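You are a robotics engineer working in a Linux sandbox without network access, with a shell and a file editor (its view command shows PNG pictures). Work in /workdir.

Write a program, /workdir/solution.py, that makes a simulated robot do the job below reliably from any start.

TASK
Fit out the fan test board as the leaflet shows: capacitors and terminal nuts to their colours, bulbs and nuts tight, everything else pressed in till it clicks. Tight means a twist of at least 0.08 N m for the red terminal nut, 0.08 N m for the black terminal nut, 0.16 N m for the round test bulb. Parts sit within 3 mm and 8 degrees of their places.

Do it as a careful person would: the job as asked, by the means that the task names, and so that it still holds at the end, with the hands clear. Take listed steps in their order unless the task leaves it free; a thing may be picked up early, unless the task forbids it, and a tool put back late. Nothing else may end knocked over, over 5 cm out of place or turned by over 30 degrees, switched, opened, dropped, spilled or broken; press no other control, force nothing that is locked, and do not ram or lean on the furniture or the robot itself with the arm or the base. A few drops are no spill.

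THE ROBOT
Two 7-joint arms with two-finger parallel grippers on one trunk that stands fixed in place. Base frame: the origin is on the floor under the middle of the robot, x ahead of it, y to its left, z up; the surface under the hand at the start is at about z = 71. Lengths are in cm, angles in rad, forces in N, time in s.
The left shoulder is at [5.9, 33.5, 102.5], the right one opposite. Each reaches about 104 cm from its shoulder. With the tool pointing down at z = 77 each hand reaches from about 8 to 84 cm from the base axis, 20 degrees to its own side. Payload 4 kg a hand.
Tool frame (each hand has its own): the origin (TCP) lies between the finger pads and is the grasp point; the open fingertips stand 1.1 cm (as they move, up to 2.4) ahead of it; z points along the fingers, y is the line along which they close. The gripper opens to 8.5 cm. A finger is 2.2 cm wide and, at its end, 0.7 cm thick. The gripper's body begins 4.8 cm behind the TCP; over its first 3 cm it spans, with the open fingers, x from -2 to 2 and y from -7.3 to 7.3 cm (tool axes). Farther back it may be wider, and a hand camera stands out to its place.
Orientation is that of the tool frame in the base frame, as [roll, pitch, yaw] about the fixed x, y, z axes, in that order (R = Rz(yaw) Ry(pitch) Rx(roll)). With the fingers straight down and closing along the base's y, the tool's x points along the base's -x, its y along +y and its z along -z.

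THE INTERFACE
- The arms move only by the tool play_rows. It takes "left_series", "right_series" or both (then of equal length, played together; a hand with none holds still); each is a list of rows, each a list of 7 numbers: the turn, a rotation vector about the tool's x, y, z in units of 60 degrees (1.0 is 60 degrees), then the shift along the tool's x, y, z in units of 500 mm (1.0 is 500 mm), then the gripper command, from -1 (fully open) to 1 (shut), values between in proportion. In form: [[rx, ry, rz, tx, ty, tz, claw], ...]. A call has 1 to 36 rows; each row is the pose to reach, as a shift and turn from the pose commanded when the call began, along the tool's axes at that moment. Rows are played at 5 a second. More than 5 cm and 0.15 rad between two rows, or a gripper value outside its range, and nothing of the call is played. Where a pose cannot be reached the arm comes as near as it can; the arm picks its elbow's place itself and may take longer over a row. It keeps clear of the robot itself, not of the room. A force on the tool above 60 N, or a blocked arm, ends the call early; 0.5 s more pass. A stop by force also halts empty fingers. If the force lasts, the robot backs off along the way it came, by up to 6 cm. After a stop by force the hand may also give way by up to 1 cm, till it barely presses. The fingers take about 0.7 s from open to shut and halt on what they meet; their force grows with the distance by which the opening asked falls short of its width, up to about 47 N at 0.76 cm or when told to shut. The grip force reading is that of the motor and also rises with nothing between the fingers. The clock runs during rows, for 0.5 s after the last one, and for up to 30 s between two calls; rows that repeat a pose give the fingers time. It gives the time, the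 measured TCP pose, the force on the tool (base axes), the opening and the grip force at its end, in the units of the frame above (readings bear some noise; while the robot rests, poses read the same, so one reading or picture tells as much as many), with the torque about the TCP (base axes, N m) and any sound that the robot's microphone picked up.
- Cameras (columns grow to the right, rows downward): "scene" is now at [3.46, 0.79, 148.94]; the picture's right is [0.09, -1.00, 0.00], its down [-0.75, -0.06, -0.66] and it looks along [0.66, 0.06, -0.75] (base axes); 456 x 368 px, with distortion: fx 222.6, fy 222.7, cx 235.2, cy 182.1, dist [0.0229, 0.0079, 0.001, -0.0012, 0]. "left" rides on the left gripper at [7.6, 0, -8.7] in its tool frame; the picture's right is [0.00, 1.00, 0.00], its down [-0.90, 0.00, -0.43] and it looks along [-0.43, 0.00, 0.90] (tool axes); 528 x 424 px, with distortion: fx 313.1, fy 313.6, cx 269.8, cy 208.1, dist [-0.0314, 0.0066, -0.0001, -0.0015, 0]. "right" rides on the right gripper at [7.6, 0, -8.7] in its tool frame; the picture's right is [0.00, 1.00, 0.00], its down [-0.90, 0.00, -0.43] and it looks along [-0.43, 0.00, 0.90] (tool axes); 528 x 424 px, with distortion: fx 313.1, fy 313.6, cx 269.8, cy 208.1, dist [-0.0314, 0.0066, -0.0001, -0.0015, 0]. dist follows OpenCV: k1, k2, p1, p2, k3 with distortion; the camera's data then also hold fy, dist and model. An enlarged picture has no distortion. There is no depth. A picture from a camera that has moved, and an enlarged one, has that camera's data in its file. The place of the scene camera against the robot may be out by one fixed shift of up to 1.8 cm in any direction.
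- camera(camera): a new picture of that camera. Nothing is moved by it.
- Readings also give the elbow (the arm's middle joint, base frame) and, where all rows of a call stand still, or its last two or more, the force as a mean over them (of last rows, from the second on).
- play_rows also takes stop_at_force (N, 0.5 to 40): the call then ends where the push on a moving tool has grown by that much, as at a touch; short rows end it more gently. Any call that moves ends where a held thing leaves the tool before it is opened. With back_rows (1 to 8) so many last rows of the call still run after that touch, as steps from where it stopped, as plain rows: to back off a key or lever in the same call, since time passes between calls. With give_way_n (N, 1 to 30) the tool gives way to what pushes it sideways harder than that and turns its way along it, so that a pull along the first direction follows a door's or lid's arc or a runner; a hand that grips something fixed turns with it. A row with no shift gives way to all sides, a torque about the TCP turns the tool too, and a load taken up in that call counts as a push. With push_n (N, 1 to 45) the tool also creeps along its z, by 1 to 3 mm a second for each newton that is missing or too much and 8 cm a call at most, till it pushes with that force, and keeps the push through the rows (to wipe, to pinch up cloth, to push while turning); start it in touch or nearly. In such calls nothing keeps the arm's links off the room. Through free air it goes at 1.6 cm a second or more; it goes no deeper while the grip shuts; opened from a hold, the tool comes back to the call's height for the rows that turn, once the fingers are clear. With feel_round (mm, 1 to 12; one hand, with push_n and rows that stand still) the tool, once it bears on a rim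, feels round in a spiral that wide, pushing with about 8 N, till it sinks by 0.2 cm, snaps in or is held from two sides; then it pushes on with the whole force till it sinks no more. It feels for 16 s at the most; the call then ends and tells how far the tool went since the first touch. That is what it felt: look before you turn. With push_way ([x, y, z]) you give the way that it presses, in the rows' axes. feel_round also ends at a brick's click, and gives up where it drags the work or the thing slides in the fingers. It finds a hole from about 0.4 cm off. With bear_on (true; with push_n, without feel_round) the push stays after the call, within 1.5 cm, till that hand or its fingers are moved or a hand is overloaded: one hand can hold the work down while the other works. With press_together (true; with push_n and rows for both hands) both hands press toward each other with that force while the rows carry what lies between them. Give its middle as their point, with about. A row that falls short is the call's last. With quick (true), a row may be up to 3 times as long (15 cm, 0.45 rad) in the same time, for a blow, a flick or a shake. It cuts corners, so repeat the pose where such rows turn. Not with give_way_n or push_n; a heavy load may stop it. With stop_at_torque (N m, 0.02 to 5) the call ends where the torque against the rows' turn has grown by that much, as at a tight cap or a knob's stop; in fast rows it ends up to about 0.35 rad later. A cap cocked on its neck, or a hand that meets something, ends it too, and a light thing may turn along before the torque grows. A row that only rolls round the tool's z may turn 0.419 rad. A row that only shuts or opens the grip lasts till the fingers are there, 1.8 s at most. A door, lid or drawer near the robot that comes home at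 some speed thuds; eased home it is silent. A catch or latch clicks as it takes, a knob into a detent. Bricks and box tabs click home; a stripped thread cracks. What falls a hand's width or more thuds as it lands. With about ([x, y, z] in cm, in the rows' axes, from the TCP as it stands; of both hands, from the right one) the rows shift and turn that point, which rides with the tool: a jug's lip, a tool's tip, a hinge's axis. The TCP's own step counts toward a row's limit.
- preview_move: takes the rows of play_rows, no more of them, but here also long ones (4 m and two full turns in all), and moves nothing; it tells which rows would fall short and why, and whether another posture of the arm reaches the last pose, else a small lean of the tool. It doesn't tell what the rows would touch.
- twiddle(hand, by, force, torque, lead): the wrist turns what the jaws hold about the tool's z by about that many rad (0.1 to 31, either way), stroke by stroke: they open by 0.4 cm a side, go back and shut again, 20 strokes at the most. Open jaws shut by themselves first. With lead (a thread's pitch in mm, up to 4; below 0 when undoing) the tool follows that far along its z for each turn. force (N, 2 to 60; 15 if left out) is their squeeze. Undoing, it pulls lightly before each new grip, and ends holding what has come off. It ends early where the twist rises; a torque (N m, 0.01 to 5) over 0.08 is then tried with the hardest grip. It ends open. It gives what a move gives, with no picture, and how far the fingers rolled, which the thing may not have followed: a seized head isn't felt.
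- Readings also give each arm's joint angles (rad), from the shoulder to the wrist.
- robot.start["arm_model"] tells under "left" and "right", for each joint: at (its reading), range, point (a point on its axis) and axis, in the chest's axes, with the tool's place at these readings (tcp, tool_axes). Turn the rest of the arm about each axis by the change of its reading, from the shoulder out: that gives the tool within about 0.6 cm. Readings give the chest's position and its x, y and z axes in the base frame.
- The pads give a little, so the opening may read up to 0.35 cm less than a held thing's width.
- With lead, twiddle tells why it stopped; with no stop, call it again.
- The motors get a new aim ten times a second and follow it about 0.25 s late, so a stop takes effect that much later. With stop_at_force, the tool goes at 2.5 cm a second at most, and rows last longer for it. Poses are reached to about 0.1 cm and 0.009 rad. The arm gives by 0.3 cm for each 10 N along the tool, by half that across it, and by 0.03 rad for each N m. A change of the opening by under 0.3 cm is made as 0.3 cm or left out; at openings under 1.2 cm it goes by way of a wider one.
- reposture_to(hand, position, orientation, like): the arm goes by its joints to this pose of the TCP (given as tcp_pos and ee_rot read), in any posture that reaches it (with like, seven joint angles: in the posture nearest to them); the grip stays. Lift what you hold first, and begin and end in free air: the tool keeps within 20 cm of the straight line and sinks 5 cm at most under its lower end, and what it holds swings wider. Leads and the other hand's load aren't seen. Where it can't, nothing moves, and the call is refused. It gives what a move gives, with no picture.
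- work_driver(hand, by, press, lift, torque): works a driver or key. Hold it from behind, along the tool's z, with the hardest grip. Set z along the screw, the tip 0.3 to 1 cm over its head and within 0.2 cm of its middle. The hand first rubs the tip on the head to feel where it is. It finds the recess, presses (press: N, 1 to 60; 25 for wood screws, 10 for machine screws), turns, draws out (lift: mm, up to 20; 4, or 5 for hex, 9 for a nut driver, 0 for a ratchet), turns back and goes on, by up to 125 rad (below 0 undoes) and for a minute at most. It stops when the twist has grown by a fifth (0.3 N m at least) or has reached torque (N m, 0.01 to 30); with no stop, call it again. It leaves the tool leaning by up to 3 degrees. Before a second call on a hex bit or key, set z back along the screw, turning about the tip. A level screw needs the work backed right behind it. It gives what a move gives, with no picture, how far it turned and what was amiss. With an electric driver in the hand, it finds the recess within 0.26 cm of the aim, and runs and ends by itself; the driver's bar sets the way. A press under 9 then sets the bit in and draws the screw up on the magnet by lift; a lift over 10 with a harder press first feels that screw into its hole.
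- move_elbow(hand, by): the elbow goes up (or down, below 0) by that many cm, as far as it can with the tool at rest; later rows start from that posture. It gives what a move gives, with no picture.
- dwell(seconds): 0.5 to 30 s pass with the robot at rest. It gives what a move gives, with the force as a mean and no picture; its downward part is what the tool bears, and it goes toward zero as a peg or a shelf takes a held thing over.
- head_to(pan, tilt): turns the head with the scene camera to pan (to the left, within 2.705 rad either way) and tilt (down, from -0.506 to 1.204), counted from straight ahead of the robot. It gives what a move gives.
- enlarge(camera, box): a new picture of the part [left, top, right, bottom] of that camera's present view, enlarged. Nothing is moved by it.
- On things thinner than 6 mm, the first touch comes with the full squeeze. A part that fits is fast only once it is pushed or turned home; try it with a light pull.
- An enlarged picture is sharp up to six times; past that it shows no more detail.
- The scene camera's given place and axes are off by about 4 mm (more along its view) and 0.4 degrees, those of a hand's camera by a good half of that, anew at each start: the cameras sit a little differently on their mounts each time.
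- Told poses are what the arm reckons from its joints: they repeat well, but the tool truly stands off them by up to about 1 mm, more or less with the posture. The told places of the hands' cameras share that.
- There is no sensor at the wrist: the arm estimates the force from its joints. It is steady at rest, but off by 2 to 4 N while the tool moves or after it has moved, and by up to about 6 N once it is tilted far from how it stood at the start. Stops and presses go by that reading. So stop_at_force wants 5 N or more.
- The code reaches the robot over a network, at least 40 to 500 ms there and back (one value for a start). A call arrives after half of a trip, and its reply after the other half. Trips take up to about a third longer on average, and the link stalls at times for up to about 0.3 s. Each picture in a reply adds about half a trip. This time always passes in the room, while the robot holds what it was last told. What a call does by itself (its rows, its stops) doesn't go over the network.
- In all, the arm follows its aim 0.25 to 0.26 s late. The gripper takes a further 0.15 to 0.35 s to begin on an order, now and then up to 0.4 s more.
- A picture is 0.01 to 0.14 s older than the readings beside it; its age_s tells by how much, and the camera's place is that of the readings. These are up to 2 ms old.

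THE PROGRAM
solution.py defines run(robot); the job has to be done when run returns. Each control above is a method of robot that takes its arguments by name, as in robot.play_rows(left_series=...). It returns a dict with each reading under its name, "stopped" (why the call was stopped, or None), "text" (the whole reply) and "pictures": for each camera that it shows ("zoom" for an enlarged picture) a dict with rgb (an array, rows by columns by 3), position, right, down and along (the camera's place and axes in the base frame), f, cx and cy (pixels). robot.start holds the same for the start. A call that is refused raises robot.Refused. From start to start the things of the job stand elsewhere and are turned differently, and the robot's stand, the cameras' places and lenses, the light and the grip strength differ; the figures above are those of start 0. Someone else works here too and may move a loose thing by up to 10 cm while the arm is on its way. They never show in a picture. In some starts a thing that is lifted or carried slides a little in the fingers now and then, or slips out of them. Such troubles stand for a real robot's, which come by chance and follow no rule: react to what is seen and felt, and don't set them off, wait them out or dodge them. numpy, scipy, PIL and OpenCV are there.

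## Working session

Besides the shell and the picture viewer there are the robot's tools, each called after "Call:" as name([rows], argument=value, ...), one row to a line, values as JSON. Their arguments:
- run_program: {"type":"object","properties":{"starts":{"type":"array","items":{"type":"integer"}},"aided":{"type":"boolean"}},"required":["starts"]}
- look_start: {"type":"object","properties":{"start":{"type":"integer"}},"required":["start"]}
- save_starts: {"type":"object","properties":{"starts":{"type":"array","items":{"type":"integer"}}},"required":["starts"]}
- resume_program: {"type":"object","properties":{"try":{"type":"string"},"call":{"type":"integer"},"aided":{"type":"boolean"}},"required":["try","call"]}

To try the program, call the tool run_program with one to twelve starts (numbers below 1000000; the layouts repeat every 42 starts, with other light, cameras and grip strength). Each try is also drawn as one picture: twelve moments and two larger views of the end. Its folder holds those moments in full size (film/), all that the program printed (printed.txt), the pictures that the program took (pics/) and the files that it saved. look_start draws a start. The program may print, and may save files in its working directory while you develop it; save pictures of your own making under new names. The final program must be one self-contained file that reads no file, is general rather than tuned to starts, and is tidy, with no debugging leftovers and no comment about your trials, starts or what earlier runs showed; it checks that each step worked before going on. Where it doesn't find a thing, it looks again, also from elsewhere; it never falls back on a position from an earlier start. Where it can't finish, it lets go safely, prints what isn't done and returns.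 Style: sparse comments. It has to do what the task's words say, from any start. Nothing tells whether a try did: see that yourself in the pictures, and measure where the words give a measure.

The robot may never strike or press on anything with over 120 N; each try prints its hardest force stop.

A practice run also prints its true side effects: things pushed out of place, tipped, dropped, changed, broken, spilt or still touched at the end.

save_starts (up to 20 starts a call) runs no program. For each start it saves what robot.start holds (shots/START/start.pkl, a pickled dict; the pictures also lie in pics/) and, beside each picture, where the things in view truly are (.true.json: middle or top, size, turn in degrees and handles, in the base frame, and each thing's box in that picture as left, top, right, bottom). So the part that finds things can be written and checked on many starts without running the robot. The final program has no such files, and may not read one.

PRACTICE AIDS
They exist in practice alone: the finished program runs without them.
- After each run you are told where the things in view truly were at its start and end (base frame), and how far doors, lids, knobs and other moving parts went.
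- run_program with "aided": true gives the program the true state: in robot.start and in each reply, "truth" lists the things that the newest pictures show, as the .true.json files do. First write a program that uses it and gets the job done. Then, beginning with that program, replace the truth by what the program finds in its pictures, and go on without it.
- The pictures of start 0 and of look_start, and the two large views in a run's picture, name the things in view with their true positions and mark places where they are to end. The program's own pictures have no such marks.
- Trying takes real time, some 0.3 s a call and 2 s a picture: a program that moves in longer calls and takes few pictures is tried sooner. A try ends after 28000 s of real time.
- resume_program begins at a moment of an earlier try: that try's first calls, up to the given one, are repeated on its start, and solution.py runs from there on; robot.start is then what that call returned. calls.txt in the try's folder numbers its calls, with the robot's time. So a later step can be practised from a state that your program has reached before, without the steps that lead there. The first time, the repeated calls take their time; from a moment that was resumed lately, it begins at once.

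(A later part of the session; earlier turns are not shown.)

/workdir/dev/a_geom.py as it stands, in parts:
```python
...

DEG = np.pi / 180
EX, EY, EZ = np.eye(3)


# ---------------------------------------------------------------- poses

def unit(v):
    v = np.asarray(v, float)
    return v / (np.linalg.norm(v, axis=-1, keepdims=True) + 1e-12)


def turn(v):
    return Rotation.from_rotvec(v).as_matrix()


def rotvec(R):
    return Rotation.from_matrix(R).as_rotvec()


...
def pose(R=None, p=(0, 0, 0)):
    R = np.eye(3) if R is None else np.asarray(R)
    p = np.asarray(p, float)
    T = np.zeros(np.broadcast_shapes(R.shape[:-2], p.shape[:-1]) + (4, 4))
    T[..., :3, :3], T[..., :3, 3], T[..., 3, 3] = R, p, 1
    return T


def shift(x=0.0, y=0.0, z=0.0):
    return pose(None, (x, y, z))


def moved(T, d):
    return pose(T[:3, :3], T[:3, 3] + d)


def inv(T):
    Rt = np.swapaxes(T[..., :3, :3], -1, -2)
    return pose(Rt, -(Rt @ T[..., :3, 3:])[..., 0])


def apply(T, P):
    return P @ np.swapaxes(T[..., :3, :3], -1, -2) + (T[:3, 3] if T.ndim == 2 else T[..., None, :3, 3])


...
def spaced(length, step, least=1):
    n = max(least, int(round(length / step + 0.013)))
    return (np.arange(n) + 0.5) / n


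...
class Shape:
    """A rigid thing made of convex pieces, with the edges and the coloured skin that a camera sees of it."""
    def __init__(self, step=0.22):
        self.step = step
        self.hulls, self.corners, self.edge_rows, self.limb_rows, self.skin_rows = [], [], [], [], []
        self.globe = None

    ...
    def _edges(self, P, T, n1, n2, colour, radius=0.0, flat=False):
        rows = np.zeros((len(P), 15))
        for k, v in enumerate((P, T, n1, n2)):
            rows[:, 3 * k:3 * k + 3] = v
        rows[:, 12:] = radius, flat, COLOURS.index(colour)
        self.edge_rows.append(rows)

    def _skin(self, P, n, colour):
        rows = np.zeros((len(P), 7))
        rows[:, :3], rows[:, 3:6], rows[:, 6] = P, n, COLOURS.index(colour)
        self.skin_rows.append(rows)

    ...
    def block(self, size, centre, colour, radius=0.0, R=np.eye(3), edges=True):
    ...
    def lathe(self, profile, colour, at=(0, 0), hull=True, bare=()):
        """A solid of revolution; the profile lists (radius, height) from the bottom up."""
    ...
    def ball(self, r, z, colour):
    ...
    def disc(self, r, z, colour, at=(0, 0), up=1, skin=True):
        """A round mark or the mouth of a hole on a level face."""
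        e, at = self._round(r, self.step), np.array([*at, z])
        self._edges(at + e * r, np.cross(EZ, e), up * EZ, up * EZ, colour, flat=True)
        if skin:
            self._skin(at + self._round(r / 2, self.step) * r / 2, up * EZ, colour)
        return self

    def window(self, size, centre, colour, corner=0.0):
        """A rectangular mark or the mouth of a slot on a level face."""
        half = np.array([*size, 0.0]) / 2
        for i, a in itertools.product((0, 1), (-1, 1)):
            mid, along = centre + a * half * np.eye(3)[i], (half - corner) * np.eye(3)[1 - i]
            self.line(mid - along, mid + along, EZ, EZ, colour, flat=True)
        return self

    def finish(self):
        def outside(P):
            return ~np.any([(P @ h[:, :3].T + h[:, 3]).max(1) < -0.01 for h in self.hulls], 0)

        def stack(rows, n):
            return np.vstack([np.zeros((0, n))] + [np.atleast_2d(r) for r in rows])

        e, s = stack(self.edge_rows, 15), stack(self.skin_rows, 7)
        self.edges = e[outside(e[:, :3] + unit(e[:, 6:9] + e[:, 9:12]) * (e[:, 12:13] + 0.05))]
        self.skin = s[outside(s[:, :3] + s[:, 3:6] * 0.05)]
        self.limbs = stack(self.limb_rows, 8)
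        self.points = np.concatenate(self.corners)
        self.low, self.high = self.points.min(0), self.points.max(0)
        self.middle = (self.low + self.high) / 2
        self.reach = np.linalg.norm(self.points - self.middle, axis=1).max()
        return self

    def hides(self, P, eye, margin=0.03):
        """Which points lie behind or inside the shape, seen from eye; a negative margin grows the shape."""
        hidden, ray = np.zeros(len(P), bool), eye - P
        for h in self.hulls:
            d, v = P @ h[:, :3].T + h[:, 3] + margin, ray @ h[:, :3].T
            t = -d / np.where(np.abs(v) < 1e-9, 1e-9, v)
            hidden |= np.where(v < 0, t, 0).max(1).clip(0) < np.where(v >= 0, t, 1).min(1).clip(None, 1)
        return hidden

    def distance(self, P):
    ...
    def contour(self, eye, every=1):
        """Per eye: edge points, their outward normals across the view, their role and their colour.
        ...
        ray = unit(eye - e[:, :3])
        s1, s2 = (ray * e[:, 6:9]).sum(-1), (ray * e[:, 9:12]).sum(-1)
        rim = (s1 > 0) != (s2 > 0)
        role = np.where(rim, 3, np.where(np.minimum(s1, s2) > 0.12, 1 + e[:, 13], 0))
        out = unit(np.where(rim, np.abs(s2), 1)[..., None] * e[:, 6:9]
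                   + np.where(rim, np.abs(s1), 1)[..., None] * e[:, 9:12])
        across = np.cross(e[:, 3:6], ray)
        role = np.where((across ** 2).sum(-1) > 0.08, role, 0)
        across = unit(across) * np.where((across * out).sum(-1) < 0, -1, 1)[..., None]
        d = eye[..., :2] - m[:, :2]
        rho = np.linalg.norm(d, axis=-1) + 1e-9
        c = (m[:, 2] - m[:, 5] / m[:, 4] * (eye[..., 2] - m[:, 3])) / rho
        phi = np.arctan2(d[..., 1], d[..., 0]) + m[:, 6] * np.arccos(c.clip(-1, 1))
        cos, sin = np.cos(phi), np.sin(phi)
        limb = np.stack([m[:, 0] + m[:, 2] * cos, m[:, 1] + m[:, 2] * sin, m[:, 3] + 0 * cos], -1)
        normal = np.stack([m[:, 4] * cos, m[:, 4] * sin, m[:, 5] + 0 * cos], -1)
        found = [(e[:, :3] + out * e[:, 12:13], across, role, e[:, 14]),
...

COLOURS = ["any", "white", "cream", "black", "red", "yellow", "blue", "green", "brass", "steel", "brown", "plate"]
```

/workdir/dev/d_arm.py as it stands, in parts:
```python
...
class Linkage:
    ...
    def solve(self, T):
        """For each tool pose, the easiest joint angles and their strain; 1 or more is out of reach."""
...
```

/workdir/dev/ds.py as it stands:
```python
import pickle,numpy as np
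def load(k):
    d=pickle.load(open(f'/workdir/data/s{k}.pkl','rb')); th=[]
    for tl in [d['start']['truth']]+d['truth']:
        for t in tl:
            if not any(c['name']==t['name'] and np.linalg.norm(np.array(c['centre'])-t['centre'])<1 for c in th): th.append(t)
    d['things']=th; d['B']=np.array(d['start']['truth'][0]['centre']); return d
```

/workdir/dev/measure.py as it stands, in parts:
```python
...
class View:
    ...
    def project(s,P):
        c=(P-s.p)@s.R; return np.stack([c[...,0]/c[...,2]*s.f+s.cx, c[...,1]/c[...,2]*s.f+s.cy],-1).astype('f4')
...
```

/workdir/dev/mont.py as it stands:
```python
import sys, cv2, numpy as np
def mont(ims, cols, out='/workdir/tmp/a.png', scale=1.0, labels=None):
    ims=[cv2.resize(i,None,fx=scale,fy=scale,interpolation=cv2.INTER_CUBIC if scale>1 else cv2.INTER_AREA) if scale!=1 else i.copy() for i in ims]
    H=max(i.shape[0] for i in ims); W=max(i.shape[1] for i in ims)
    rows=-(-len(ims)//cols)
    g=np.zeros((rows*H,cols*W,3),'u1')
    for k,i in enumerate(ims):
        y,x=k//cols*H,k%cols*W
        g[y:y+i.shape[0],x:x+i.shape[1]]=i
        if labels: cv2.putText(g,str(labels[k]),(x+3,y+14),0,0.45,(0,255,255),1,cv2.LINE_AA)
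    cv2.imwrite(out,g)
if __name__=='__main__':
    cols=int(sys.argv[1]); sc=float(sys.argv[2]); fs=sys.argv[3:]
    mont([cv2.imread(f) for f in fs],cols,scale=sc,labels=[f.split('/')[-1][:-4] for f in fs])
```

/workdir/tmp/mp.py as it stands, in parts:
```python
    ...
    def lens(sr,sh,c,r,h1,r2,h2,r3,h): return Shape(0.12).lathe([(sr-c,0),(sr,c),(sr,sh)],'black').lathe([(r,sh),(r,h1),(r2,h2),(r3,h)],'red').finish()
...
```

View /workdir/tmp/a.png

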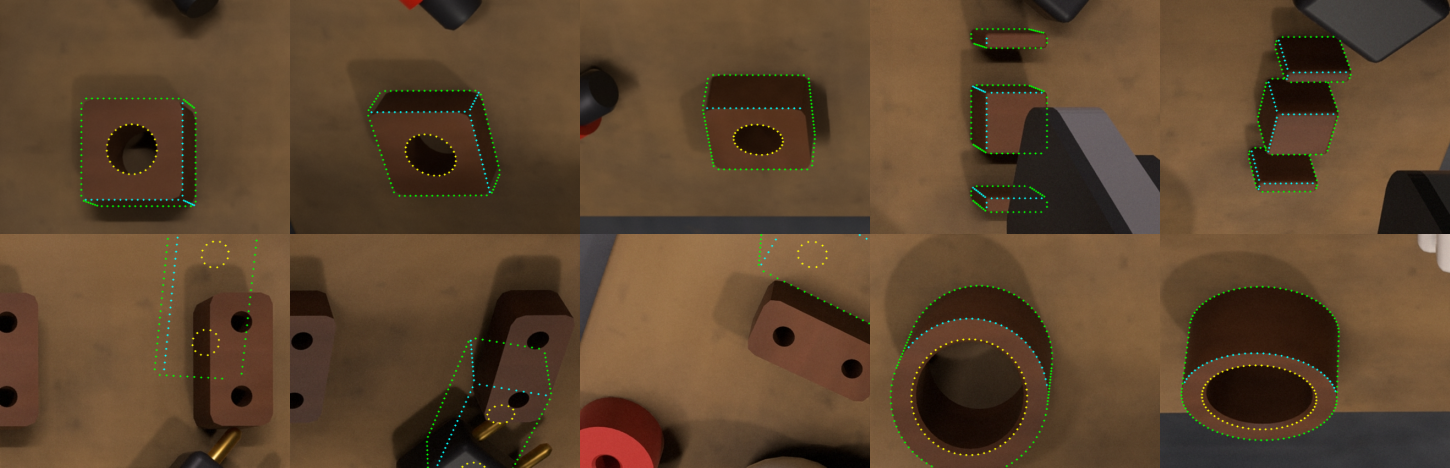

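```bash
cd /workdir; cat > tmp/col.py <<'E'
import sys; sys.path.insert(0,'/workdir/dev')
from measure import *
from ds import load
import collections
for k in range(0,20):
    D=load(k); B=D['B']*[1,1,0]+[0,0,75.5]
    for side in ('right','left'):
        out=collections.defaultdict(list)
        for vw in D['views']:
            if vw['side']!=side: continue
            v=View(vw['pics'][0])
            def med(P):
                uv=v.project(np.array(P,float)).round().astype(int); ok=(uv[:,0]>2)&(uv[:,0]<525)&(uv[:,1]>2)&(uv[:,1]<250)
                return np.median(v.rgb[uv[ok,1],uv[ok,0]],0) if ok.sum()>len(P)*0.3 else None
            s=1 if side=='left' else -1
            for n,P in dict(plate=[B+[x,y,0] for x in(-3.5,3.5) for y in np.arange(-15,15,1.)],base=[B+[-7.2+x,y+dy,1.4] for x in(-.5,0,.5) for dy in(-.6,.6) for y in(4.6,8.8,13)],mat=[B+[-6+x,s*30.5+y,-3.7] for x in np.arange(-10,10.) for y in np.arange(-10,10.)]).items():
                m=med(P)
                if m is not None: out[n].append(m)
        print(k,side[0],*[f"{n} {np.median(out[n],0).astype(int)} G{int(np.min(out[n],0)[1])}-{int(np.max(out[n],0)[1])}" for n in('plate','base','mat')])
E
python3 tmp/col.py
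```

```text
0 r plate [137 143 149] G132-161 base [250 246 241] G234-254 mat [156 120  81] G103-130
0 l plate [126 131 138] G110-135 base [244 235 233] G194-239 mat [135 101  68] G96-116
1 r plate [149 147 149] G133-153 base [255 245 234] G235-245 mat [153 113  72] G103-129
1 l plate [156 162 169] G136-173 base [254 254 255] G223-255 mat [168 127  86] G115-136
2 r plate [135 142 145] G135-150 base [236 236 234] G226-247 mat [143 112  73] G103-130
2 l plate [116 123 127] G121-135 base [240 234 223] G208-239 mat [137 105  70] G99-111
3 r plate [132 135 138] G121-148 base [227 220 213] G219-240 mat [141 106  69] G99-122
3 l plate [134 137 142] G132-151 base [255 254 242] G223-255 mat [156 119  78] G103-119
4 r plate [139 146 152] G130-156 base [226 229 231] G219-242 mat [147 116  74] G107-127
4 l plate [147 151 154] G136-169 base [254 255 254] G234-255 mat [168 128  85] G109-140
5 r plate [173 173 175] G150-188 base [255 255 255] G255-255 mat [194 145  95] G118-149
5 l plate [129 136 145] G109-152 base [236 234 233] G184-255 mat [136 104  71] G97-122
6 r plate [153 165 169] G148-185 base [254 254 254] G248-255 mat [173 140  91] G126-159
6 l plate [153 163 171] G130-170 base [255 255 255] G219-255 mat [166 128  87] G109-146
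7 r plate [132 140 146] G125-150 base [251 245 236] G245-254 mat [144 112  74] G101-116
7 l plate [124 129 134] G116-139 base [245 238 231] G198-252 mat [134 100  66] G88-120
8 r plate [129 139 146] G133-154 base [247 246 243] G244-254 mat [148 117  80] G108-134
8 l plate [123 129 133] G101-146 base [238 228 218] G198-255 mat [136 104  68] G88-126
9 r plate [140 144 148] G137-162 base [248 237 233] G215-239 mat [156 118  77] G101-140
9 l plate [152 159 165] G140-172 base [254 254 254] G227-255 mat [157 122  82] G108-138
10 r plate [149 161 170] G134-179 base [255 255 255] G253-255 mat [151 120  81] G101-149
10 l plate [134 139 143] G107-149 base [253 241 236] G180-254 mat [138 103  69] G95-127
11 r plate [146 153 161] G138-160 base [251 253 255] G239-255 mat [158 122  81] G108-133
11 l plate [128 133 138] G122-152 base [236 235 230] G211-255 mat [153 118  78] G113-122
12 r plate [136 148 157] G131-160 base [251 254 255] G240-255 mat [153 122  83] G99-131
12 l plate [125 134 144] G110-137 base [249 245 244] G197-251 mat [142 111  77] G105-118
13 r plate [172 182 191] G159-201 base [255 255 255] G254-255 mat [179 141  96] G124-152
13 l plate [150 160 169] G136-171 base [254 254 254] G228-255 mat [162 125  86] G120-136
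14 r plate [166 171 172] G156-175 base [255 255 255] G255-255 mat [173 133  86] G130-142
14 l plate [140 150 153] G126-166 base [255 254 251] G232-255 mat [148 114  76] G111-138
15 r plate [150 144 143] G138-160 base [255 247 232] G232-255 mat [159 113  70] G102-129
15 l plate [143 150 155] G137-170 base [254 254 254] G229-255 mat [158 121  80] G110-139
16 r plate [146 151 157] G136-170 base [252 246 238] G222-254 mat [167 129  86] G112-133
16 l plate [126 139 149] G124-149 base [231 238 236] G222-250 mat [138 112  80] G106-127
17 r plate [155 167 178] G153-179 base [255 255 255] G254-255 mat [175 140  95] G113-148
17 l plate [138 149 156] G139-163 base [255 253 246] G242-255 mat [158 127  87] G112-130
18 r plate [140 150 156] G134-166 base [239 244 240] G235-255 mat [156 126  83] G121-135
18 l plate [129 140 148] G136-153 base [237 241 240] G227-255 mat [148 115  79] G112-117
19 r plate [146 149 151] G124-154 base [226 222 218] G217-254 mat [153 116  74] G100-128
19 l plate [135 139 142] G132-156 base [255 255 249] G234-255 mat [157 118  79] G116-128
```

```bash
cd /workdir; python3 - <<'E'
s=open('dev/a_geom.py').read()
s=s.replace('''        self.hulls, self.corners, self.edge_rows, self.limb_rows, self.skin_rows = [], [], [], [], []
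''','''        self.hulls, self.corners, self.edge_rows, self.limb_rows, self.skin_rows = [], [], [], [], []
''')
s=s.replace('''        self._edges(at + e * r, np.cross(EZ, e), up * EZ, up * EZ, colour, flat=True)
''','''        self._edges(at + e * r, np.cross(up * EZ, e), up * EZ, up * EZ, colour, flat=True)
''')
s=s.replace('''    def window(self, size, centre, colour, corner=0.0):
        """A rectangular mark or the mouth of a slot on a level face."""
        half = np.array([*size, 0.0]) / 2
        for i, a in itertools.product((0, 1), (-1, 1)):
            mid, along = centre + a * half * np.eye(3)[i], (half - corner) * np.eye(3)[1 - i]
            self.line(mid - along, mid + along, EZ, EZ, colour, flat=True)
        return self
''','''    def window(self, size, centre, colour, corner=0.0, grain=0.0):
        """A rectangular patch or the mouth of a slot on a level face; grain spaces its skin."""
        half = np.array([*size, 0.0]) / 2
        for out in (EX, EY, -EX, -EY):
            mid, along = centre + half * out, (half - corner) * np.cross(EZ, out)
            self.line(mid - along, mid + along, EZ, EZ, colour, flat=True)
        if grain:
            grid = itertools.product(2 * spaced(size[0], grain) - 1, 2 * spaced(size[1], grain) - 1, [0])
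            self._skin(centre + half * np.array(list(grid)), EZ, colour)
        return self
''')
s=s.replace('''        self.reach = np.linalg.norm(self.points - self.middle, axis=1).max()
''','''        self.reach = np.linalg.norm(self.points - self.middle, axis=1).max()
        self.centres = np.array([V.mean(0) for V in self.corners])
        self.radii = np.array([np.linalg.norm(V - V.mean(0), axis=1).max() for V in self.corners])
''')
s=s.replace('''        hidden, ray = np.zeros(len(P), bool), eye - P
        for h in self.hulls:
            d, v = P @ h[:, :3].T + h[:, 3] + margin, ray @ h[:, :3].T
            t = -d / np.where(np.abs(v) < 1e-9, 1e-9, v)
            hidden |= np.where(v < 0, t, 0).max(1).clip(0) < np.where(v >= 0, t, 1).min(1).clip(None, 1)
        return hidden
''','''        hidden, ray, to = np.zeros(len(P), bool), eye - P, eye - self.centres
        near = (to ** 2).sum(1) - (unit(ray) @ to.T) ** 2 < (self.radii + abs(margin)) ** 2
        for k in np.nonzero(near.any(0))[0]:
            h, i = self.hulls[k], near[:, k]
            d, v = P[i] @ h[:, :3].T + h[:, 3] + margin, ray[i] @ h[:, :3].T
            t = -d / np.where(np.abs(v) < 1e-9, 1e-9, v)
            hidden[i] |= np.where(v < 0, t, 0).max(1).clip(0) < np.where(v >= 0, t, 1).min(1).clip(None, 1)
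        return hidden
''')
s=s.replace('''np.where((across * out).sum(-1) < 0, -1, 1)[..., None]''','''np.where(((across * out).sum(-1) < 0) & (e[:, 13] == 0), -1, 1)[..., None]''')
s=s.replace('''

COLOURS = ["any", "white", "cream", "black", "red", "yellow", "blue", "green", "brass", "steel", "brown", "plate"]
''','\n')
s=s.replace('''DEG = np.pi / 180
EX, EY, EZ = np.eye(3)
''','''DEG = np.pi / 180
EX, EY, EZ = np.eye(3)

# Log ratios red to green and green to blue, their spreads, and the range of brightness.
PALETTE = {"any": (0, 0, 99, 99, 0, 999), "white": (0.03, 0.04, 0.07, 0.09, 120, 999),
           "cream": (0.1, 0.24, 0.07, 0.09, 110, 999), "black": (0, 0, 0.12, 0.14, 0, 95),
           "red": (1.25, 0.12, 0.4, 0.3, 0, 999), "yellow": (0.22, 1.2, 0.15, 0.45, 50, 999),
           "blue": (-0.58, -0.6, 0.3, 0.25, 0, 999), "green": (-0.82, 0.55, 0.35, 0.25, 0, 999),
           "brass": (0.3, 1.0, 0.15, 0.4, 0, 999), "steel": (0, 0, 0.12, 0.14, 50, 999),
           "brown": (0.5, 0.4, 0.12, 0.18, 0, 130), "plate": (-0.045, -0.04, 0.05, 0.05, 70, 210),
           "mat": (0.25, 0.37, 0.07, 0.1, 45, 180)}
COLOURS = list(PALETTE)
''')
open('dev/a_geom.py','w').write(s)
E
cat > dev/b_models.py <<'E'


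# ---------------------------------------------------------------- the things of the job

ROW = 7.2
BAYS = -0.4 - 4.3 * np.arange(4)
FUSE_BAYS = 4.6 + 4.2 * np.arange(3)
SOCKETS = (5.5, 12.2)
RING_COLOURS = ("white", "yellow", "blue", "green")
BOARD_HEIGHT, MAT_HEIGHT = 4.5, 0.8


def board_shape():
    """Origin in the middle of the plate's top, x away from the robot."""
    s = Shape(0.3).block((22, 32, BOARD_HEIGHT), (0, 0, -BOARD_HEIGHT / 2), "any", edges=False)
    s.window((22, 32), (0, 0, 0), "plate", 0.6, 2.0).window((4.02, 4.42), (0, 11.2, 0), "brown", 0.1, 1.2)
    s.disc(0.6, 0.01, "any", (0, 5), skin=False).disc(0.9, 0.01, "any", (0, 5), skin=False)
    for y, colour in zip(BAYS, RING_COLOURS):
        s.window((4.02, 2.22), (0, y, 0), "brown", 0.1, 1.1)
        s.lathe([(1.5, 0), (1.5, 1.4)], colour, (ROW, y), bare=(0, 2)).disc(1.22, 1.4, "any", (ROW, y), skin=False)
    for y, x in itertools.product(BAYS[:2], (-0.95, 0.95)):
        s.disc(0.19, 0.01, "any", (x - ROW, y), skin=False).disc(0.41, 0.01, "brass", (x - ROW, y), skin=False)
    for y, colour in zip(BAYS[2:], ("red", "black")):
        s.lathe([(1.1, 0), (1.1, 0.65)], colour, (-ROW, y)).lathe([(0.3, 0.65), (0.3, 2.1)], "brass", (-ROW, y))
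    for y in FUSE_BAYS:
        s.block((5.2, 2.4, 1.4), (-ROW, y, 0.7), "any", edges=False)
        s.window((5.2, 2.4), (-ROW, y, 1.4), "white", 0.4, 1.2)
    for y in SOCKETS:
        s.lathe([(2.7, 0), (2.7, 0.4)], "white", (ROW, y)).lathe([(1.9, 0.4), (1.9, 2.95)], "white", (ROW, y), bare=(2,))
        s.disc(1.47, 2.95, "any", (ROW, y), skin=False)
    return s.finish()


def rocker_shape():
    s = Shape().block((4.0, 2.2, 2.6), (0, 0, 1.3), "white", 0.06)
    for k in (-1, 1):
        s.block((1.5, 1.6, 0.6), (0.8 * k, 0, 2.7), "white", R=turn(-0.13 * k * EY))
    return s.finish()


def regulator_shape():
    s = Shape().block((4.0, 4.4, 2.6), (0, 0, 1.3), "cream", 0.06)
    return s.lathe([(0.3, 2.6), (0.3, 3.8)], "steel").finish()


def knob_shape():
    return Shape(0.18).lathe([(1.29, 0), (1.23, 1.6), (1.04, 1.8)], "black", bare=(3,)).disc(0.79, 1.8, "steel").finish()


def lens_shape():
    s = Shape(0.14).lathe([(0.5, 0), (0.6, 0.1), (0.6, 1.0)], "black")
    return s.lathe([(0.85, 1.0), (0.85, 2.0), (0.62, 2.45), (0.1, 2.6)], "red").finish()


def capacitor_shape(colour):
    return Shape().lathe([(1.2, 0), (1.2, 4.4), (1.0, 4.6)], colour, bare=(3,)).disc(0.98, 4.6, "black").finish()


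def fuse_shape():
    s = Shape(0.2).block((4.6, 2.0, 1.4), (0, 0, 0.7), "white", 0.3).block((3.4, 1.2, 1.6), (0, 0, 1.6), "white", 0.3)
    for x in (-1.4, 1.4):
        s.block((0.8, 0.12, 1.3), (x, 0, -0.45), "brass")
    return s.finish()


def link_shape():
    s = Shape(0.18).block((3.2, 1.4, 2.2), (0, 0, 1.1), "black", 0.25)
    for x in (-0.95, 0.95):
        s.lathe([(0.08, -1.3), (0.19, -1.1), (0.19, 0.1)], "brass", (x, 0))
    return s.finish()


def nut_shape(colour):
    s = Shape(0.18).lathe([(1.2, 0), (1.2, 1.6)], colour)
    return s.disc(0.3, 1.6, "any", skin=False).disc(0.3, 0, "any", up=-1, skin=False).finish()


def bulb_shape():
    s = Shape(0.3).lathe([(0.6, 0), (1.3, 0.5), (1.3, 2.3)], "steel").lathe([(1.3, 2.3), (1.65, 4.0)], "white")
    return s.ball(2.25, 5.35, "white").finish()
E
cat > dev/c_vision.py <<'E'


# ---------------------------------------------------------------- vision

def colour_table():
    r, g, b = np.meshgrid(*[np.arange(4.0, 256, 8) + 10] * 3, indexing="ij")
    rg, gb, light = np.log(r / g).ravel(), np.log(g / b).ravel(), np.log((r + g + b) / 3).ravel()
    grain = 3 / np.exp(light)
    table = []
    for u, v, su, sv, dark, bright in PALETTE.values():
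        far = ((rg - u) / np.hypot(su, grain)) ** 2 + ((gb - v) / np.hypot(sv, grain)) ** 2
        beyond = np.maximum(np.log(dark + 10) - light, light - np.log(bright + 10)).clip(0) / 0.15
        table.append(1 / (1 + (far / 2.5) ** 2 + beyond ** 2))
    return np.array(table, np.float32)


LIKE = colour_table()


def colour_index(rgb):
    k = np.minimum(rgb, 255).astype(np.int32) >> 3
    return (k[..., 0] << 10) + (k[..., 1] << 5) + k[..., 2]


class View:
    """An undistorted picture with its camera's pose and what stood before the lens."""

    def __init__(self, picture, T=None, balance=(1, 1, 1), blinds=()):
        self.f, self.centre = picture["f"], np.array([picture["cx"], picture["cy"]])
        self.T = told_pose(picture) if T is None else T
        self.blinds = list(blinds)
        rgb = picture["rgb"]
        if "dist" in picture:
            told, wanted = (np.c_[np.diag([self.f, fy, 1])[:, :2], [*self.centre, 1]] for fy in (picture["fy"], self.f))
            rgb = cv2.undistort(rgb, told, np.array(picture["dist"]), None, wanted)
        self.rgb = cv2.GaussianBlur(rgb.astype(np.float32) * np.float32(balance), (0, 0), 0.7)
        self.size = np.array(rgb.shape[1::-1])

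    @property
    def eye(self):
        return self.T[:3, 3]

    def project(self, P):
        c = (P - self.eye) @ self.T[:3, :3]
        return c[..., :2] / np.maximum(c[..., 2:], 0.1) * self.f + self.centre

    def shows(self, uv, border=5):
        return ((uv > border) & (uv < self.size - border)).all(-1)

    def sample(self, uv):
        grid = np.float32(uv.reshape(len(uv), -1, 2))
        return cv2.remap(self.rgb, grid, None, cv2.INTER_LINEAR, borderMode=cv2.BORDER_REPLICATE).reshape(
            *uv.shape[:-1], 3)

    def clear(self, P, others, margin=-0.08):
        """Which points are in the picture and hidden by none of the other things."""
        seen = self.shows(self.project(P))
        for shape, T in [*self.blinds, *others]:
            back = inv(T)
            seen[seen] = ~shape.hides(apply(back, P[seen]), apply(back, self.eye), margin)
        return seen


def told_pose(picture):
    return pose(turn(rotvec(np.stack([picture[k] for k in ("right", "down", "along")], 1))), picture["position"])


def in_line(shape, T, view, others):
    """Those of the other things that stand near the line of sight."""
    to = apply(T, shape.middle) - view.eye
    return [(s, U) for s, U in others if U is not T
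            and np.linalg.norm(np.cross(apply(U, s.middle) - view.eye, unit(to))) < s.reach + shape.reach]


def open_edges(shape, T, view, others, every):
    eye = apply(inv(T), view.eye)
    P, M, role, _ = shape.contour(eye, every)
    seen = role > 0
    lifted = P[seen] + M[seen] * 0.04 * (role[seen] == 3)[:, None] + unit(eye - P[seen]) * 0.15
    seen[seen] = ~shape.hides(lifted, eye) & view.clear(apply(T, lifted), others)
    return seen


def find_edges(view, X, M, role, colour, span):
    """For each model edge point, how far out along its normal the picture's edge lies, and how sure that is."""
    pixel = np.linalg.norm(X - view.eye, axis=1).mean() / view.f
    n = int(np.clip(span / pixel, 3, 12))
    step = max(pixel, span / n)
    s = np.arange(-n - 3, n + 4) * step
    uv = view.project(X)
    across = (view.project(X + 0.01 * M) - uv) * 100
    along = unit(across[:, ::-1] * [1, -1]) * 1.5 * step / pixel
    line = uv[:, None] + across[:, None] * s[:, None]
    profile = view.sample(line[:, None] + along[:, None, None] * np.array([-1, 0, 1])[:, None, None]).mean(1)
    rise = np.linalg.norm(profile[:, 2:] - profile[:, :-2], axis=-1)
    a, b, c = rise[:, 1:-3], rise[:, 2:-2], rise[:, 3:-1]
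    like = LIKE[colour[:, None], colour_index(profile)]
    inner, outer = np.maximum(like[:, :-6], like[:, 1:-5]), np.minimum(like[:, 6:], like[:, 5:-1])
    tint = (0.15 + 0.85 * inner) * np.where(role[:, None] == 1, 0.15 + 0.85 * outer,
                                            1 - 0.5 * outer * (colour[:, None] > 0))
    contrast = b / (profile[:, 3:-3].mean(-1) + 30)
    worth = ((b >= c) & (b > a)) * tint * ((contrast - 0.03) / 0.15).clip(0, 1)
    k = (worth * contrast ** 0.3 * np.exp(-0.5 * (s[3:-3] / (0.7 * span + 0.5 * pixel)) ** 2)).argmax(1)
    i = np.arange(len(X))
    offset = s[3:-3][k] + step * (0.5 * (a - c)[i, k] / np.minimum((a - 2 * b + c)[i, k], -1e-6)).clip(-1, 1)
    return offset, worth[i, k] * view.shows(line[i, k + 3]), pixel


def belief(shift_by, turn_by, axes=np.eye(3)):
    """The information matrix of a pose known to within these shifts and turns about the given axes."""
    info = np.zeros((6, 6))
    for k, spread in ((0, shift_by), (3, turn_by)):
        info[k:k + 3, k:k + 3] = axes / (np.ones(3) * spread) ** 2 @ axes.T
    return info


def fit(shape, T, views, spans, info, others=(), every=1, play=0.04, mount=None):
    """Moves the shape onto the pictures' edges. With mount, the cameras' common error is solved for too."""
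    first, nudges = T, np.zeros((len(views), 2))
    others = [in_line(shape, T, v, others) for v in views]
    size, drift = 12 + 2 * len(views), np.zeros(6)
    for n, span in enumerate(spans):
        if n % 3 == 0:
            seen = [open_edges(shape, T, v, o, every) for v, o in zip(views, others)]
        centre, rows = apply(T, shape.middle), [np.zeros((0, size + 3))]
        for k, view in enumerate(views):
            U = moved(T, view.T[:3, :2] @ nudges[k])
            P, M, role, colour = shape.contour(apply(inv(U), view.eye), every)
            use = seen[k] & (role > 0)
            if use.sum() < 3:
                continue
            X, M, axes = apply(U, P[use]), M[use] @ T[:3, :3].T, view.T[:3, :3]
            offset, worth, pixel = find_edges(view, X, M, role[use], colour[use], span)
            row = np.zeros((len(X), size + 3))
            row[:, :3], row[:, 3:6] = M, np.cross(X - centre, M)
            row[:, 6:9], row[:, 9:12] = -M @ axes, -np.cross(X - view.eye, M) @ axes
            row[:, 12 + 2 * k:14 + 2 * k] = M @ axes[:, :2]
            row[:, -3], row[:, -1] = offset, 0.3 * span + 0.5 * pixel
            row[:, -2] = worth * np.where(role[use] == 1, 0.3, 1) * every / (pixel + 0.04 + 0.3 * span) ** 2
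            rows.append(row)
        rows = np.vstack(rows)
        J, (offset, worth, scale) = rows[:, :size], rows[:, size:].T
        prior = np.diag(np.r_[np.zeros(6), np.full(6, 1e12 if mount is None else 0), np.full(size - 12, play ** -2)])
        prior[:6, :6] = info
        prior[6:12, 6:12] += 0 if mount is None else mount
        pull = -prior @ np.r_[centre - apply(first, shape.middle), rotvec(T[:3, :3] @ first[:3, :3].T), drift,
                              nudges.ravel()]
        d, weight = np.zeros(size), worth
        for _ in range(4):
            d = np.linalg.solve(J.T @ (J * weight[:, None]) + prior, J.T @ (weight * offset) + pull)
            weight = worth / (1 + ((offset - J @ d) / scale) ** 2) ** 2
        T = pose(turn(d[3:6]), centre + d[:3]) @ moved(T, -centre)
        nudges += d[12:].reshape(-1, 2)
        if mount is not None:
            drift += d[6:12]
            for view in views:
                view.T = view.T @ pose(turn(d[9:12]), d[6:9])
    return T
E
cat > dev/lib.py <<'E'
import sys; sys.path.insert(0,'/workdir/dev')
import os
for _f in os.environ.get('PARTS','a_geom b_models c_vision').split():
    exec(compile(open(f'/workdir/dev/{_f}.py').read(),_f,'exec'))
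from mont import mont
from ds import load
import time,pickle
def draw(v,items,sc=1,crop=None,others=(),cols=None):
    im=np.clip(v.rgb[...,::-1],0,255).astype('u1'); o=np.zeros(2)
    if crop is not None:
        c,r=crop; u=v.project(np.array(c)); px=int(r*v.f/np.linalg.norm(c-v.eye)); o=np.round(u-px); im=cv2.warpAffine(im,np.float32([[1,0,-o[0]],[0,1,-o[1]]]),(2*px,2*px)); sc=sc/(2*px)
    im=cv2.resize(im,None,fx=sc,fy=sc,interpolation=cv2.INTER_CUBIC).copy()
    for k,(sh,T) in enumerate(items):
        seen=open_edges(sh,T,v,in_line(sh,T,v,others),1); P,M,role,_=sh.contour(apply(inv(T),v.eye))
        for q,r in zip(v.project(apply(T,P[seen]))-o,role[seen]):
            cv2.circle(im,(int((q[0]+.5)*sc*16-8),int((q[1]+.5)*sc*16-8)),14,cols[k] if cols else [0,(255,255,0),(0,255,255),(0,255,0)][r],-1,cv2.LINE_AA,4)
    return im
def eul(T): return Rotation.from_matrix(T[:3,:3]).as_euler('xyz',degrees=True).round(1)
np.set_printoptions(suppress=True,precision=2,linewidth=170)
E
cat > tmp/t1.py <<'E'
exec(open('/workdir/dev/lib.py').read())
BS=board_shape(); print(len(BS.edges),len(BS.limbs),len(BS.skin))
for k in range(20):
    D=load(k); B=shift(*D['B'][:2],75.5)
    for side in('right','left'):
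        vs=[View(w['pics'][0]) for w in D['views'] if w['side']==side]; T0=vs[0].T; t=time.time()
        T=fit(BS,B,vs,(.5,.4,.3,.2,.15,.1),belief((1,1,.05),(.002,.002,.1)),mount=belief(.2,.004),every=2)
        E=inv(T0)@vs[0].T
        print(k,side[0],(T[:3,3]-B[:3,3]),eul(T),'mount',E[:3,3],rotvec(E[:3,:3])/DEG,round(time.time()-t,2))
E
python3 tmp/t1.py
```

```text
1324 108 657
0 r [ 0.1  -0.14  0.01] [ 0. -0.  0.] mount [ 0.03 -0.02 -0.04] [-0.02  0.02  0.1 ] 0.1
0 l [ 0.04 -0.13  0.03] [ 0.  0. -0.] mount [ 0.13 -0.04  0.05] [-0.17  0.07  0.1 ] 0.09
1 r [-0.22  0.04  0.02] [0.  0.1 0. ] mount [ 0.18  0.08 -0.36] [0.05 0.37 0.09] 0.1
1 l [-0.17  0.12 -0.02] [0. 0. 0.] mount [ 0.14 -0.01 -0.16] [ 0.11 -0.04 -0.18] 0.07
2 r [-0.04 -0.08  0.03] [ 0. -0.  0.] mount [-0.13  0.06  0.19] [0.06 0.   0.1 ] 0.11
2 l [-0.06  0.09  0.01] [-0. -0. -0.] mount [0.01 0.17 0.16] [ 0.02 -0.34 -0.13] 0.07
3 r [-0.07 -0.    0.06] [0.  0.  0.1] mount [-0.11 -0.05  0.01] [ 0.04 -0.11 -0.05] 0.1
3 l [-0.05  0.01  0.01] [0.  0.1 0.1] mount [ 0.18  0.05 -0.01] [-0.06 -0.07  0.04] 0.08
4 r [ 0.04 -0.01  0.02] [ 0.  -0.   0.1] mount [ 0.18 -0.19 -0.1 ] [0.08 0.03 0.12] 0.1
4 l [ 0.11 -0.09  0.02] [-0. -0. -0.] mount [-0.05  0.05  0.17] [-0.1  -0.16 -0.02] 0.08
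5 r [-0.01 -0.13  0.01] [-0.  -0.   0.1] mount [0.06 0.19 0.29] [-0.02  0.01 -0.09] 0.1
5 l [ 0.03 -0.14  0.01] [-0.  0. -0.] mount [0.06 0.12 0.03] [-0.18  0.05 -0.3 ] 0.07
6 r [ 0.02 -0.08 -0.01] [ 0.  0. -0.] mount [ 0.11  0.16 -0.45] [-0.01 -0.03 -0.16] 0.09
6 l [0.05 0.01 0.02] [0. 0. 0.] mount [ 0.06 -0.19  0.03] [-0.12 -0.06 -0.12] 0.07
7 r [-0.15  0.04  0.02] [-0.1  0.   0.1] mount [ 0.08 -0.21 -0.18] [-0.01  0.22  0.09] 0.09
7 l [-0.01 -0.1  -0.01] [ 0.   0.  -0.1] mount [ 0.02 -0.12  0.15] [0.16 0.19 0.06] 0.08
8 r [-0.08  0.08  0.02] [ 0.  -0.   0.1] mount [-0.13 -0.07 -0.37] [-0.17  0.31 -0.14] 0.09
8 l [ 0.04  0.16 -0.01] [-0.   0.   0.1] mount [ 0.09 -0.1   0.53] [ 0.01  0.04 -0.07] 0.08
9 r [-0.06 -0.15 -0.01] [-0.  0. -0.] mount [-0.1   0.18 -0.05] [-0.14 -0.05  0.  ] 0.1
9 l [-0.07  0.02  0.03] [-0.  0. -0.] mount [ 0.29 -0.16  0.43] [0.06 0.03 0.1 ] 0.08
10 r [-0.05 -0.08  0.01] [-0. -0.  0.] mount [ 0.03 -0.07  0.16] [ 0.14  0.18 -0.06] 0.09
10 l [ 0.1  -0.08  0.01] [-0. -0. -0.] mount [ 0.13 -0.14  0.11] [ 0.05 -0.02  0.07] 0.08
11 r [ 0.04 -0.1   0.03] [ 0. -0. -0.] mount [-0.06  0.09  0.38] [0.06 0.13 0.04] 0.09
11 l [ 0.07 -0.12  0.  ] [ 0.  -0.  -0.1] mount [ 0.17 -0.15 -0.07] [-0.04  0.12 -0.12] 0.08
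12 r [ 0.01 -0.    0.03] [ 0. -0. -0.] mount [ 0.11  0.09 -0.07] [-0.08 -0.05 -0.27] 0.1
12 l [-0.1   0.06  0.01] [-0.  0. -0.] mount [0.11 0.04 0.42] [-0.28  0.06 -0.04] 0.08
13 r [-0.12 -0.13  0.05] [0.1 0.  0.1] mount [-0.04 -0.03  0.13] [0.04 0.07 0.07] 0.1
13 l [-0.07  0.1  -0.  ] [-0.  0.  0.] mount [ 0.05 -0.35 -0.02] [ 0.07 -0.01  0.2 ] 0.08
14 r [-0.11 -0.11  0.03] [ 0. -0.  0.] mount [-0.39  0.14 -0.11] [-0.16  0.15 -0.19] 0.1
14 l [-0.16 -0.07 -0.  ] [-0.  0.  0.] mount [ 0.04 -0.34 -0.26] [ 0.05 -0.23 -0.12] 0.08
15 r [-0.05 -0.11 -0.05] [ 0.  -0.1  0.1] mount [-0.07  0.32 -0.11] [ 0.28 -0.16  0.28] 0.1
15 l [-0.04  0.14 -0.02] [ 0.  0. -0.] mount [-0.02 -0.03 -0.22] [ 0.1  -0.18 -0.1 ] 0.08
16 r [ 0.07 -0.04  0.02] [ 0.  -0.1 -0. ] mount [-0.13  0.15  0.16] [-0.04  0.17 -0.17] 0.1
16 l [ 0.05  0.11 -0.  ] [-0.  -0.1 -0. ] mount [ 0.13  0.25 -0.13] [-0.2  -0.11  0.24] 0.08
17 r [-0.06 -0.03  0.02] [ 0.1 -0.   0.1] mount [-0.13 -0.05  0.05] [-0.03  0.15  0.  ] 0.1
17 l [-0.16 -0.05 -0.03] [ 0.  0. -0.] mount [ 0.09  0.09 -0.26] [ 0.03 -0.01  0.18] 0.08
18 r [-0.03  0.03  0.03] [-0.  0. -0.] mount [-0.05 -0.02  0.08] [-0.03  0.1   0.12] 0.1
18 l [-0.06  0.13  0.02] [ 0.   0.1 -0. ] mount [-0.08 -0.16  0.4 ] [0.15 0.02 0.11] 0.07
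19 r [0.02 0.04 0.01] [ 0.1 -0.   0.1] mount [ 0.29 -0.01  0.  ] [-0.25  0.17 -0.03] 0.11
19 l [0.22 0.07 0.03] [-0. -0.  0.] mount [-0.04  0.03  0.39] [ 0.12  0.03 -0.06] 0.07
```

```bash
cd /workdir; cat >> dev/lib.py <<'E'
def calibrated(k,zoom=False):
    D=load(k); B=shift(*D['B'][:2],75.5); BS=board_shape(); out={}
    for side in('right','left'):
        vs=[View(w['pics'][0]) for w in D['views'] if w['side']==side]; T0=vs[0].T
        T=fit(BS,B,vs,(.5,.4,.3,.2,.15,.1),belief((1,1,.05),(.002,.002,.1)),mount=belief(.2,.004),every=2)
        E=inv(T0)@vs[0].T
        cols=[]
        for v in vs:
            P=apply(T,BS.skin[BS.skin[:,6]==COLOURS.index('plate'),:3]); uv=v.project(P); cols.append(v.sample(uv[v.shows(uv)&(uv[:,1]<250)]) if (v.shows(uv)&(uv[:,1]<250)).any() else np.zeros((0,3)))
        c=np.median(np.log(np.vstack(cols)+1)-np.log(np.vstack(cols)+1).mean(1,keepdims=True),0); bal=np.exp(np.array([-0.045,0,0.043])-c)
        out[side]=[]
        for w in D['views']:
            if w['side']==side:
                for p in (w['pics'][1:] if zoom else w['pics'][:1]):
                    out[side].append(View(p,told_pose(p)@E,bal,[(hand_shape(8.5),w['T'])] if 'hand_shape' in globals() else []))
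        out[side+'B']=T
    return D,out
E
cat > tmp/t2.py <<'E'
exec(open('/workdir/dev/lib.py').read())
def edge(L,n): return Shape(0.3).block((.1,.1,.1),(0,0,-1),'any',edges=False)
def mat(l,w): return Shape(0.4).block((l,w,.8),(0,0,-.4),'any',edges=False).window((l,w),(0,0,0),'mat',0.3).finish()
def side(out,L):
    s=Shape(0.4).block((.1,.1,.1),(0,0,-1),'any',edges=False); a=np.cross(EZ,out)*L; s.line(-a,a,EZ,EZ,'mat',flat=True); return s.finish()
fh=Shape(0.15).block((1.6,1.6,1.3),(0,0,.65),'brown',.08)
for x in(-2.12,2.12): fh.block((.4,1.6,1.3),(x,0,.65),'brown',.08)
fh.finish()
kh=Shape(0.15).block((3.4,1.6,1.5),(0,0,.75),'brown',.1).disc(.28,1.5,'any',(.95,0)).disc(.28,1.5,'any',(-.95,0)).finish()
lh=Shape(0.15).block((2.6,2.6,1.1),(0,0,.55),'brown',.1).disc(.64,1.1,'any').finish()
bh=Shape(0.15).lathe([(1.97,0),(1.97,2)],'brown').disc(1.45,2,'any').finish()
ims=[]
for k in (0,3,4,9,14,19):
    D,C=calibrated(k,True)
    for sd,c,(l,w),H in(('right',(-6.3,-30.5),(27,23),[(lh,-8,-8)]),('left',(-5.7,30.7),(27,25.5),[(fh,0,-8),(fh,0,0),(fh,0,8),(kh,-8.5,2.5),(kh,-8.5,9),(bh,9,-4.5),(bh,9,4.5)])):
        vs=C[sd]; B=C[sd+'B']; M=mat(l,w); T=B@shift(*c,-3.7); oth=[(board_shape(),B)]
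        T=fit(M,T,vs,(3,2.5,2,1.5,1,1,.7),belief((3,3,.01),(.001,.001,.1)),oth)
        off=[]
        for o,h,L_ in((EX,l/2,w/2),(-EX,l/2,w/2),(EY,w/2,l/2),(-EY,w/2,l/2)):
            U=fit(side(o,L_-1),T@shift(*(o*h)),vs,(2,1.5,1,.5,.3,.2,.1),belief(abs(o)*3+.001,(.001,.001,.1),T[:3,:3]),oth); off.append((inv(T)@U)[:3,3]@o)
        l+=off[0]+off[1]; w+=off[2]+off[3]; T=T@shift((off[0]-off[1])/2,(off[2]-off[3])/2); M=mat(l,w)
        T=fit(M,T,vs,(.3,.2,.1),belief((3,3,.3),(.001,.001,.1)),oth)
        print(k,sd,round(l,2),round(w,2),(inv(B)@T)[:3,3],eul(T))
        items=[(M,T)]
        for s,x,y in H:
            U=fit(s,T@shift(x,y),vs,(1.2,1,.8,.6,.4,.3,.2,.1),belief((2,2,.05),(.001,.001,.001)))
            U=fit(s,U,vs,(.2,.15,.1),belief((2,2,.3),(.001,.001,.001))); print('   ',(inv(T)@U)[:3,3],end=''); items.append((s,U))
        print()
        if k in(0,4,9): ims.append(draw(vs[2],items)); ims.append(draw(vs[3],items))
mont(ims,4,scale=.75)
E
python3 tmp/t2.py
```

```text
0 right 53.87 48.35 [ -6.14 -30.39  -3.69] [ 0.  -0.  -0.5]
    [-7.65 -7.64 -0.16]
0 left 53.8 50.86 [-6.43 30.35 -3.67] [-0.  0. -1.]
    [ 0.78 -7.85 -0.04]    [ 0.66  0.13 -0.08]    [ 0.51  8.15 -0.12]    [-7.9   3.48 -0.28]    [-8.01  9.48 -0.29]    [ 9.69 -4.72 -0.07]    [ 9.53  5.27 -0.1 ]
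3 right 53.88 48.35 [ -6.21 -30.41  -3.64] [ 0.   0.  -0.4]
    [-7.57 -7.59 -0.12]
3 left 53.78 50.85 [-6.3  30.64 -3.68] [-0.   0.1  0.9]
    [ 0.37 -8.18 -0.1 ]    [ 0.49 -0.18 -0.11]    [ 0.61  7.8  -0.05]    [-7.97  3.43 -0.3 ]    [-7.86  9.42 -0.28]    [ 9.37 -5.29 -0.09]    [ 9.52  4.67 -0.06]
4 right 53.87 46.77 [ -6.58 -29.83  -3.86] [-0.  -0.   0.2]
    [-7.28 -8.13  0.08]
4 left 53.82 50.86 [-6.5  30.39 -3.66] [-0.  -0.  -0.8]
    [ 0.79 -7.91 -0.17]    [ 0.69  0.09 -0.12]    [ 0.59  8.08 -0.09]    [-7.87  3.48 -0.34]    [-7.93  9.49 -0.14]    [ 9.73 -4.77 -0.14]    [ 9.61  5.22 -0.14]
9 right 53.86 48.33 [ -6.53 -30.59  -3.83] [-0.   0.   0.3]
    [-7.35 -7.35  0.1 ]
9 left 53.81 50.86 [-6.48 30.42 -3.74] [-0.   0.  -0.7]
    [ 0.75 -7.94 -0.06]    [ 0.68  0.05 -0.01]    [0.59 8.03 0.  ]    [-7.89  3.45 -0.22]    [-7.92  9.47 -0.27]    [ 9.67 -4.83 -0.01]    [ 9.57  5.14 -0.03]
14 right 53.85 48.33 [ -6.26 -30.34  -3.65] [-0.  -0.  -0.2]
    [-7.53 -7.61 -0.09]
14 left 53.81 50.86 [-6.27 30.48 -3.72] [-0.   0.   0.1]
    [ 0.46 -7.99 -0.09]    [ 0.48 -0.01 -0.09]    [ 0.5   7.98 -0.02]    [-8.04  3.51 -0.25]    [-8.02  9.52 -0.12]    [ 9.45 -5.01 -0.1 ]    [ 9.46  4.97 -0.09]
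19 right 53.88 45.54 [ -6.62 -29.16  -3.86] [ 0.1 -0.   0.2]
    [-7.27 -8.77  0.09]
19 left 53.86 50.86 [-6.33 30.75 -3.67] [-0.1 -0.   1.1]
    [ 0.39 -8.23 -0.24]    [ 0.53 -0.25 -0.21]    [ 0.68  7.77 -0.25]    [-7.94  3.4  -0.36]    [-7.81  9.46 -0.31]    [ 9.43 -5.39 -0.14]    [ 9.6   4.57 -0.16]
```

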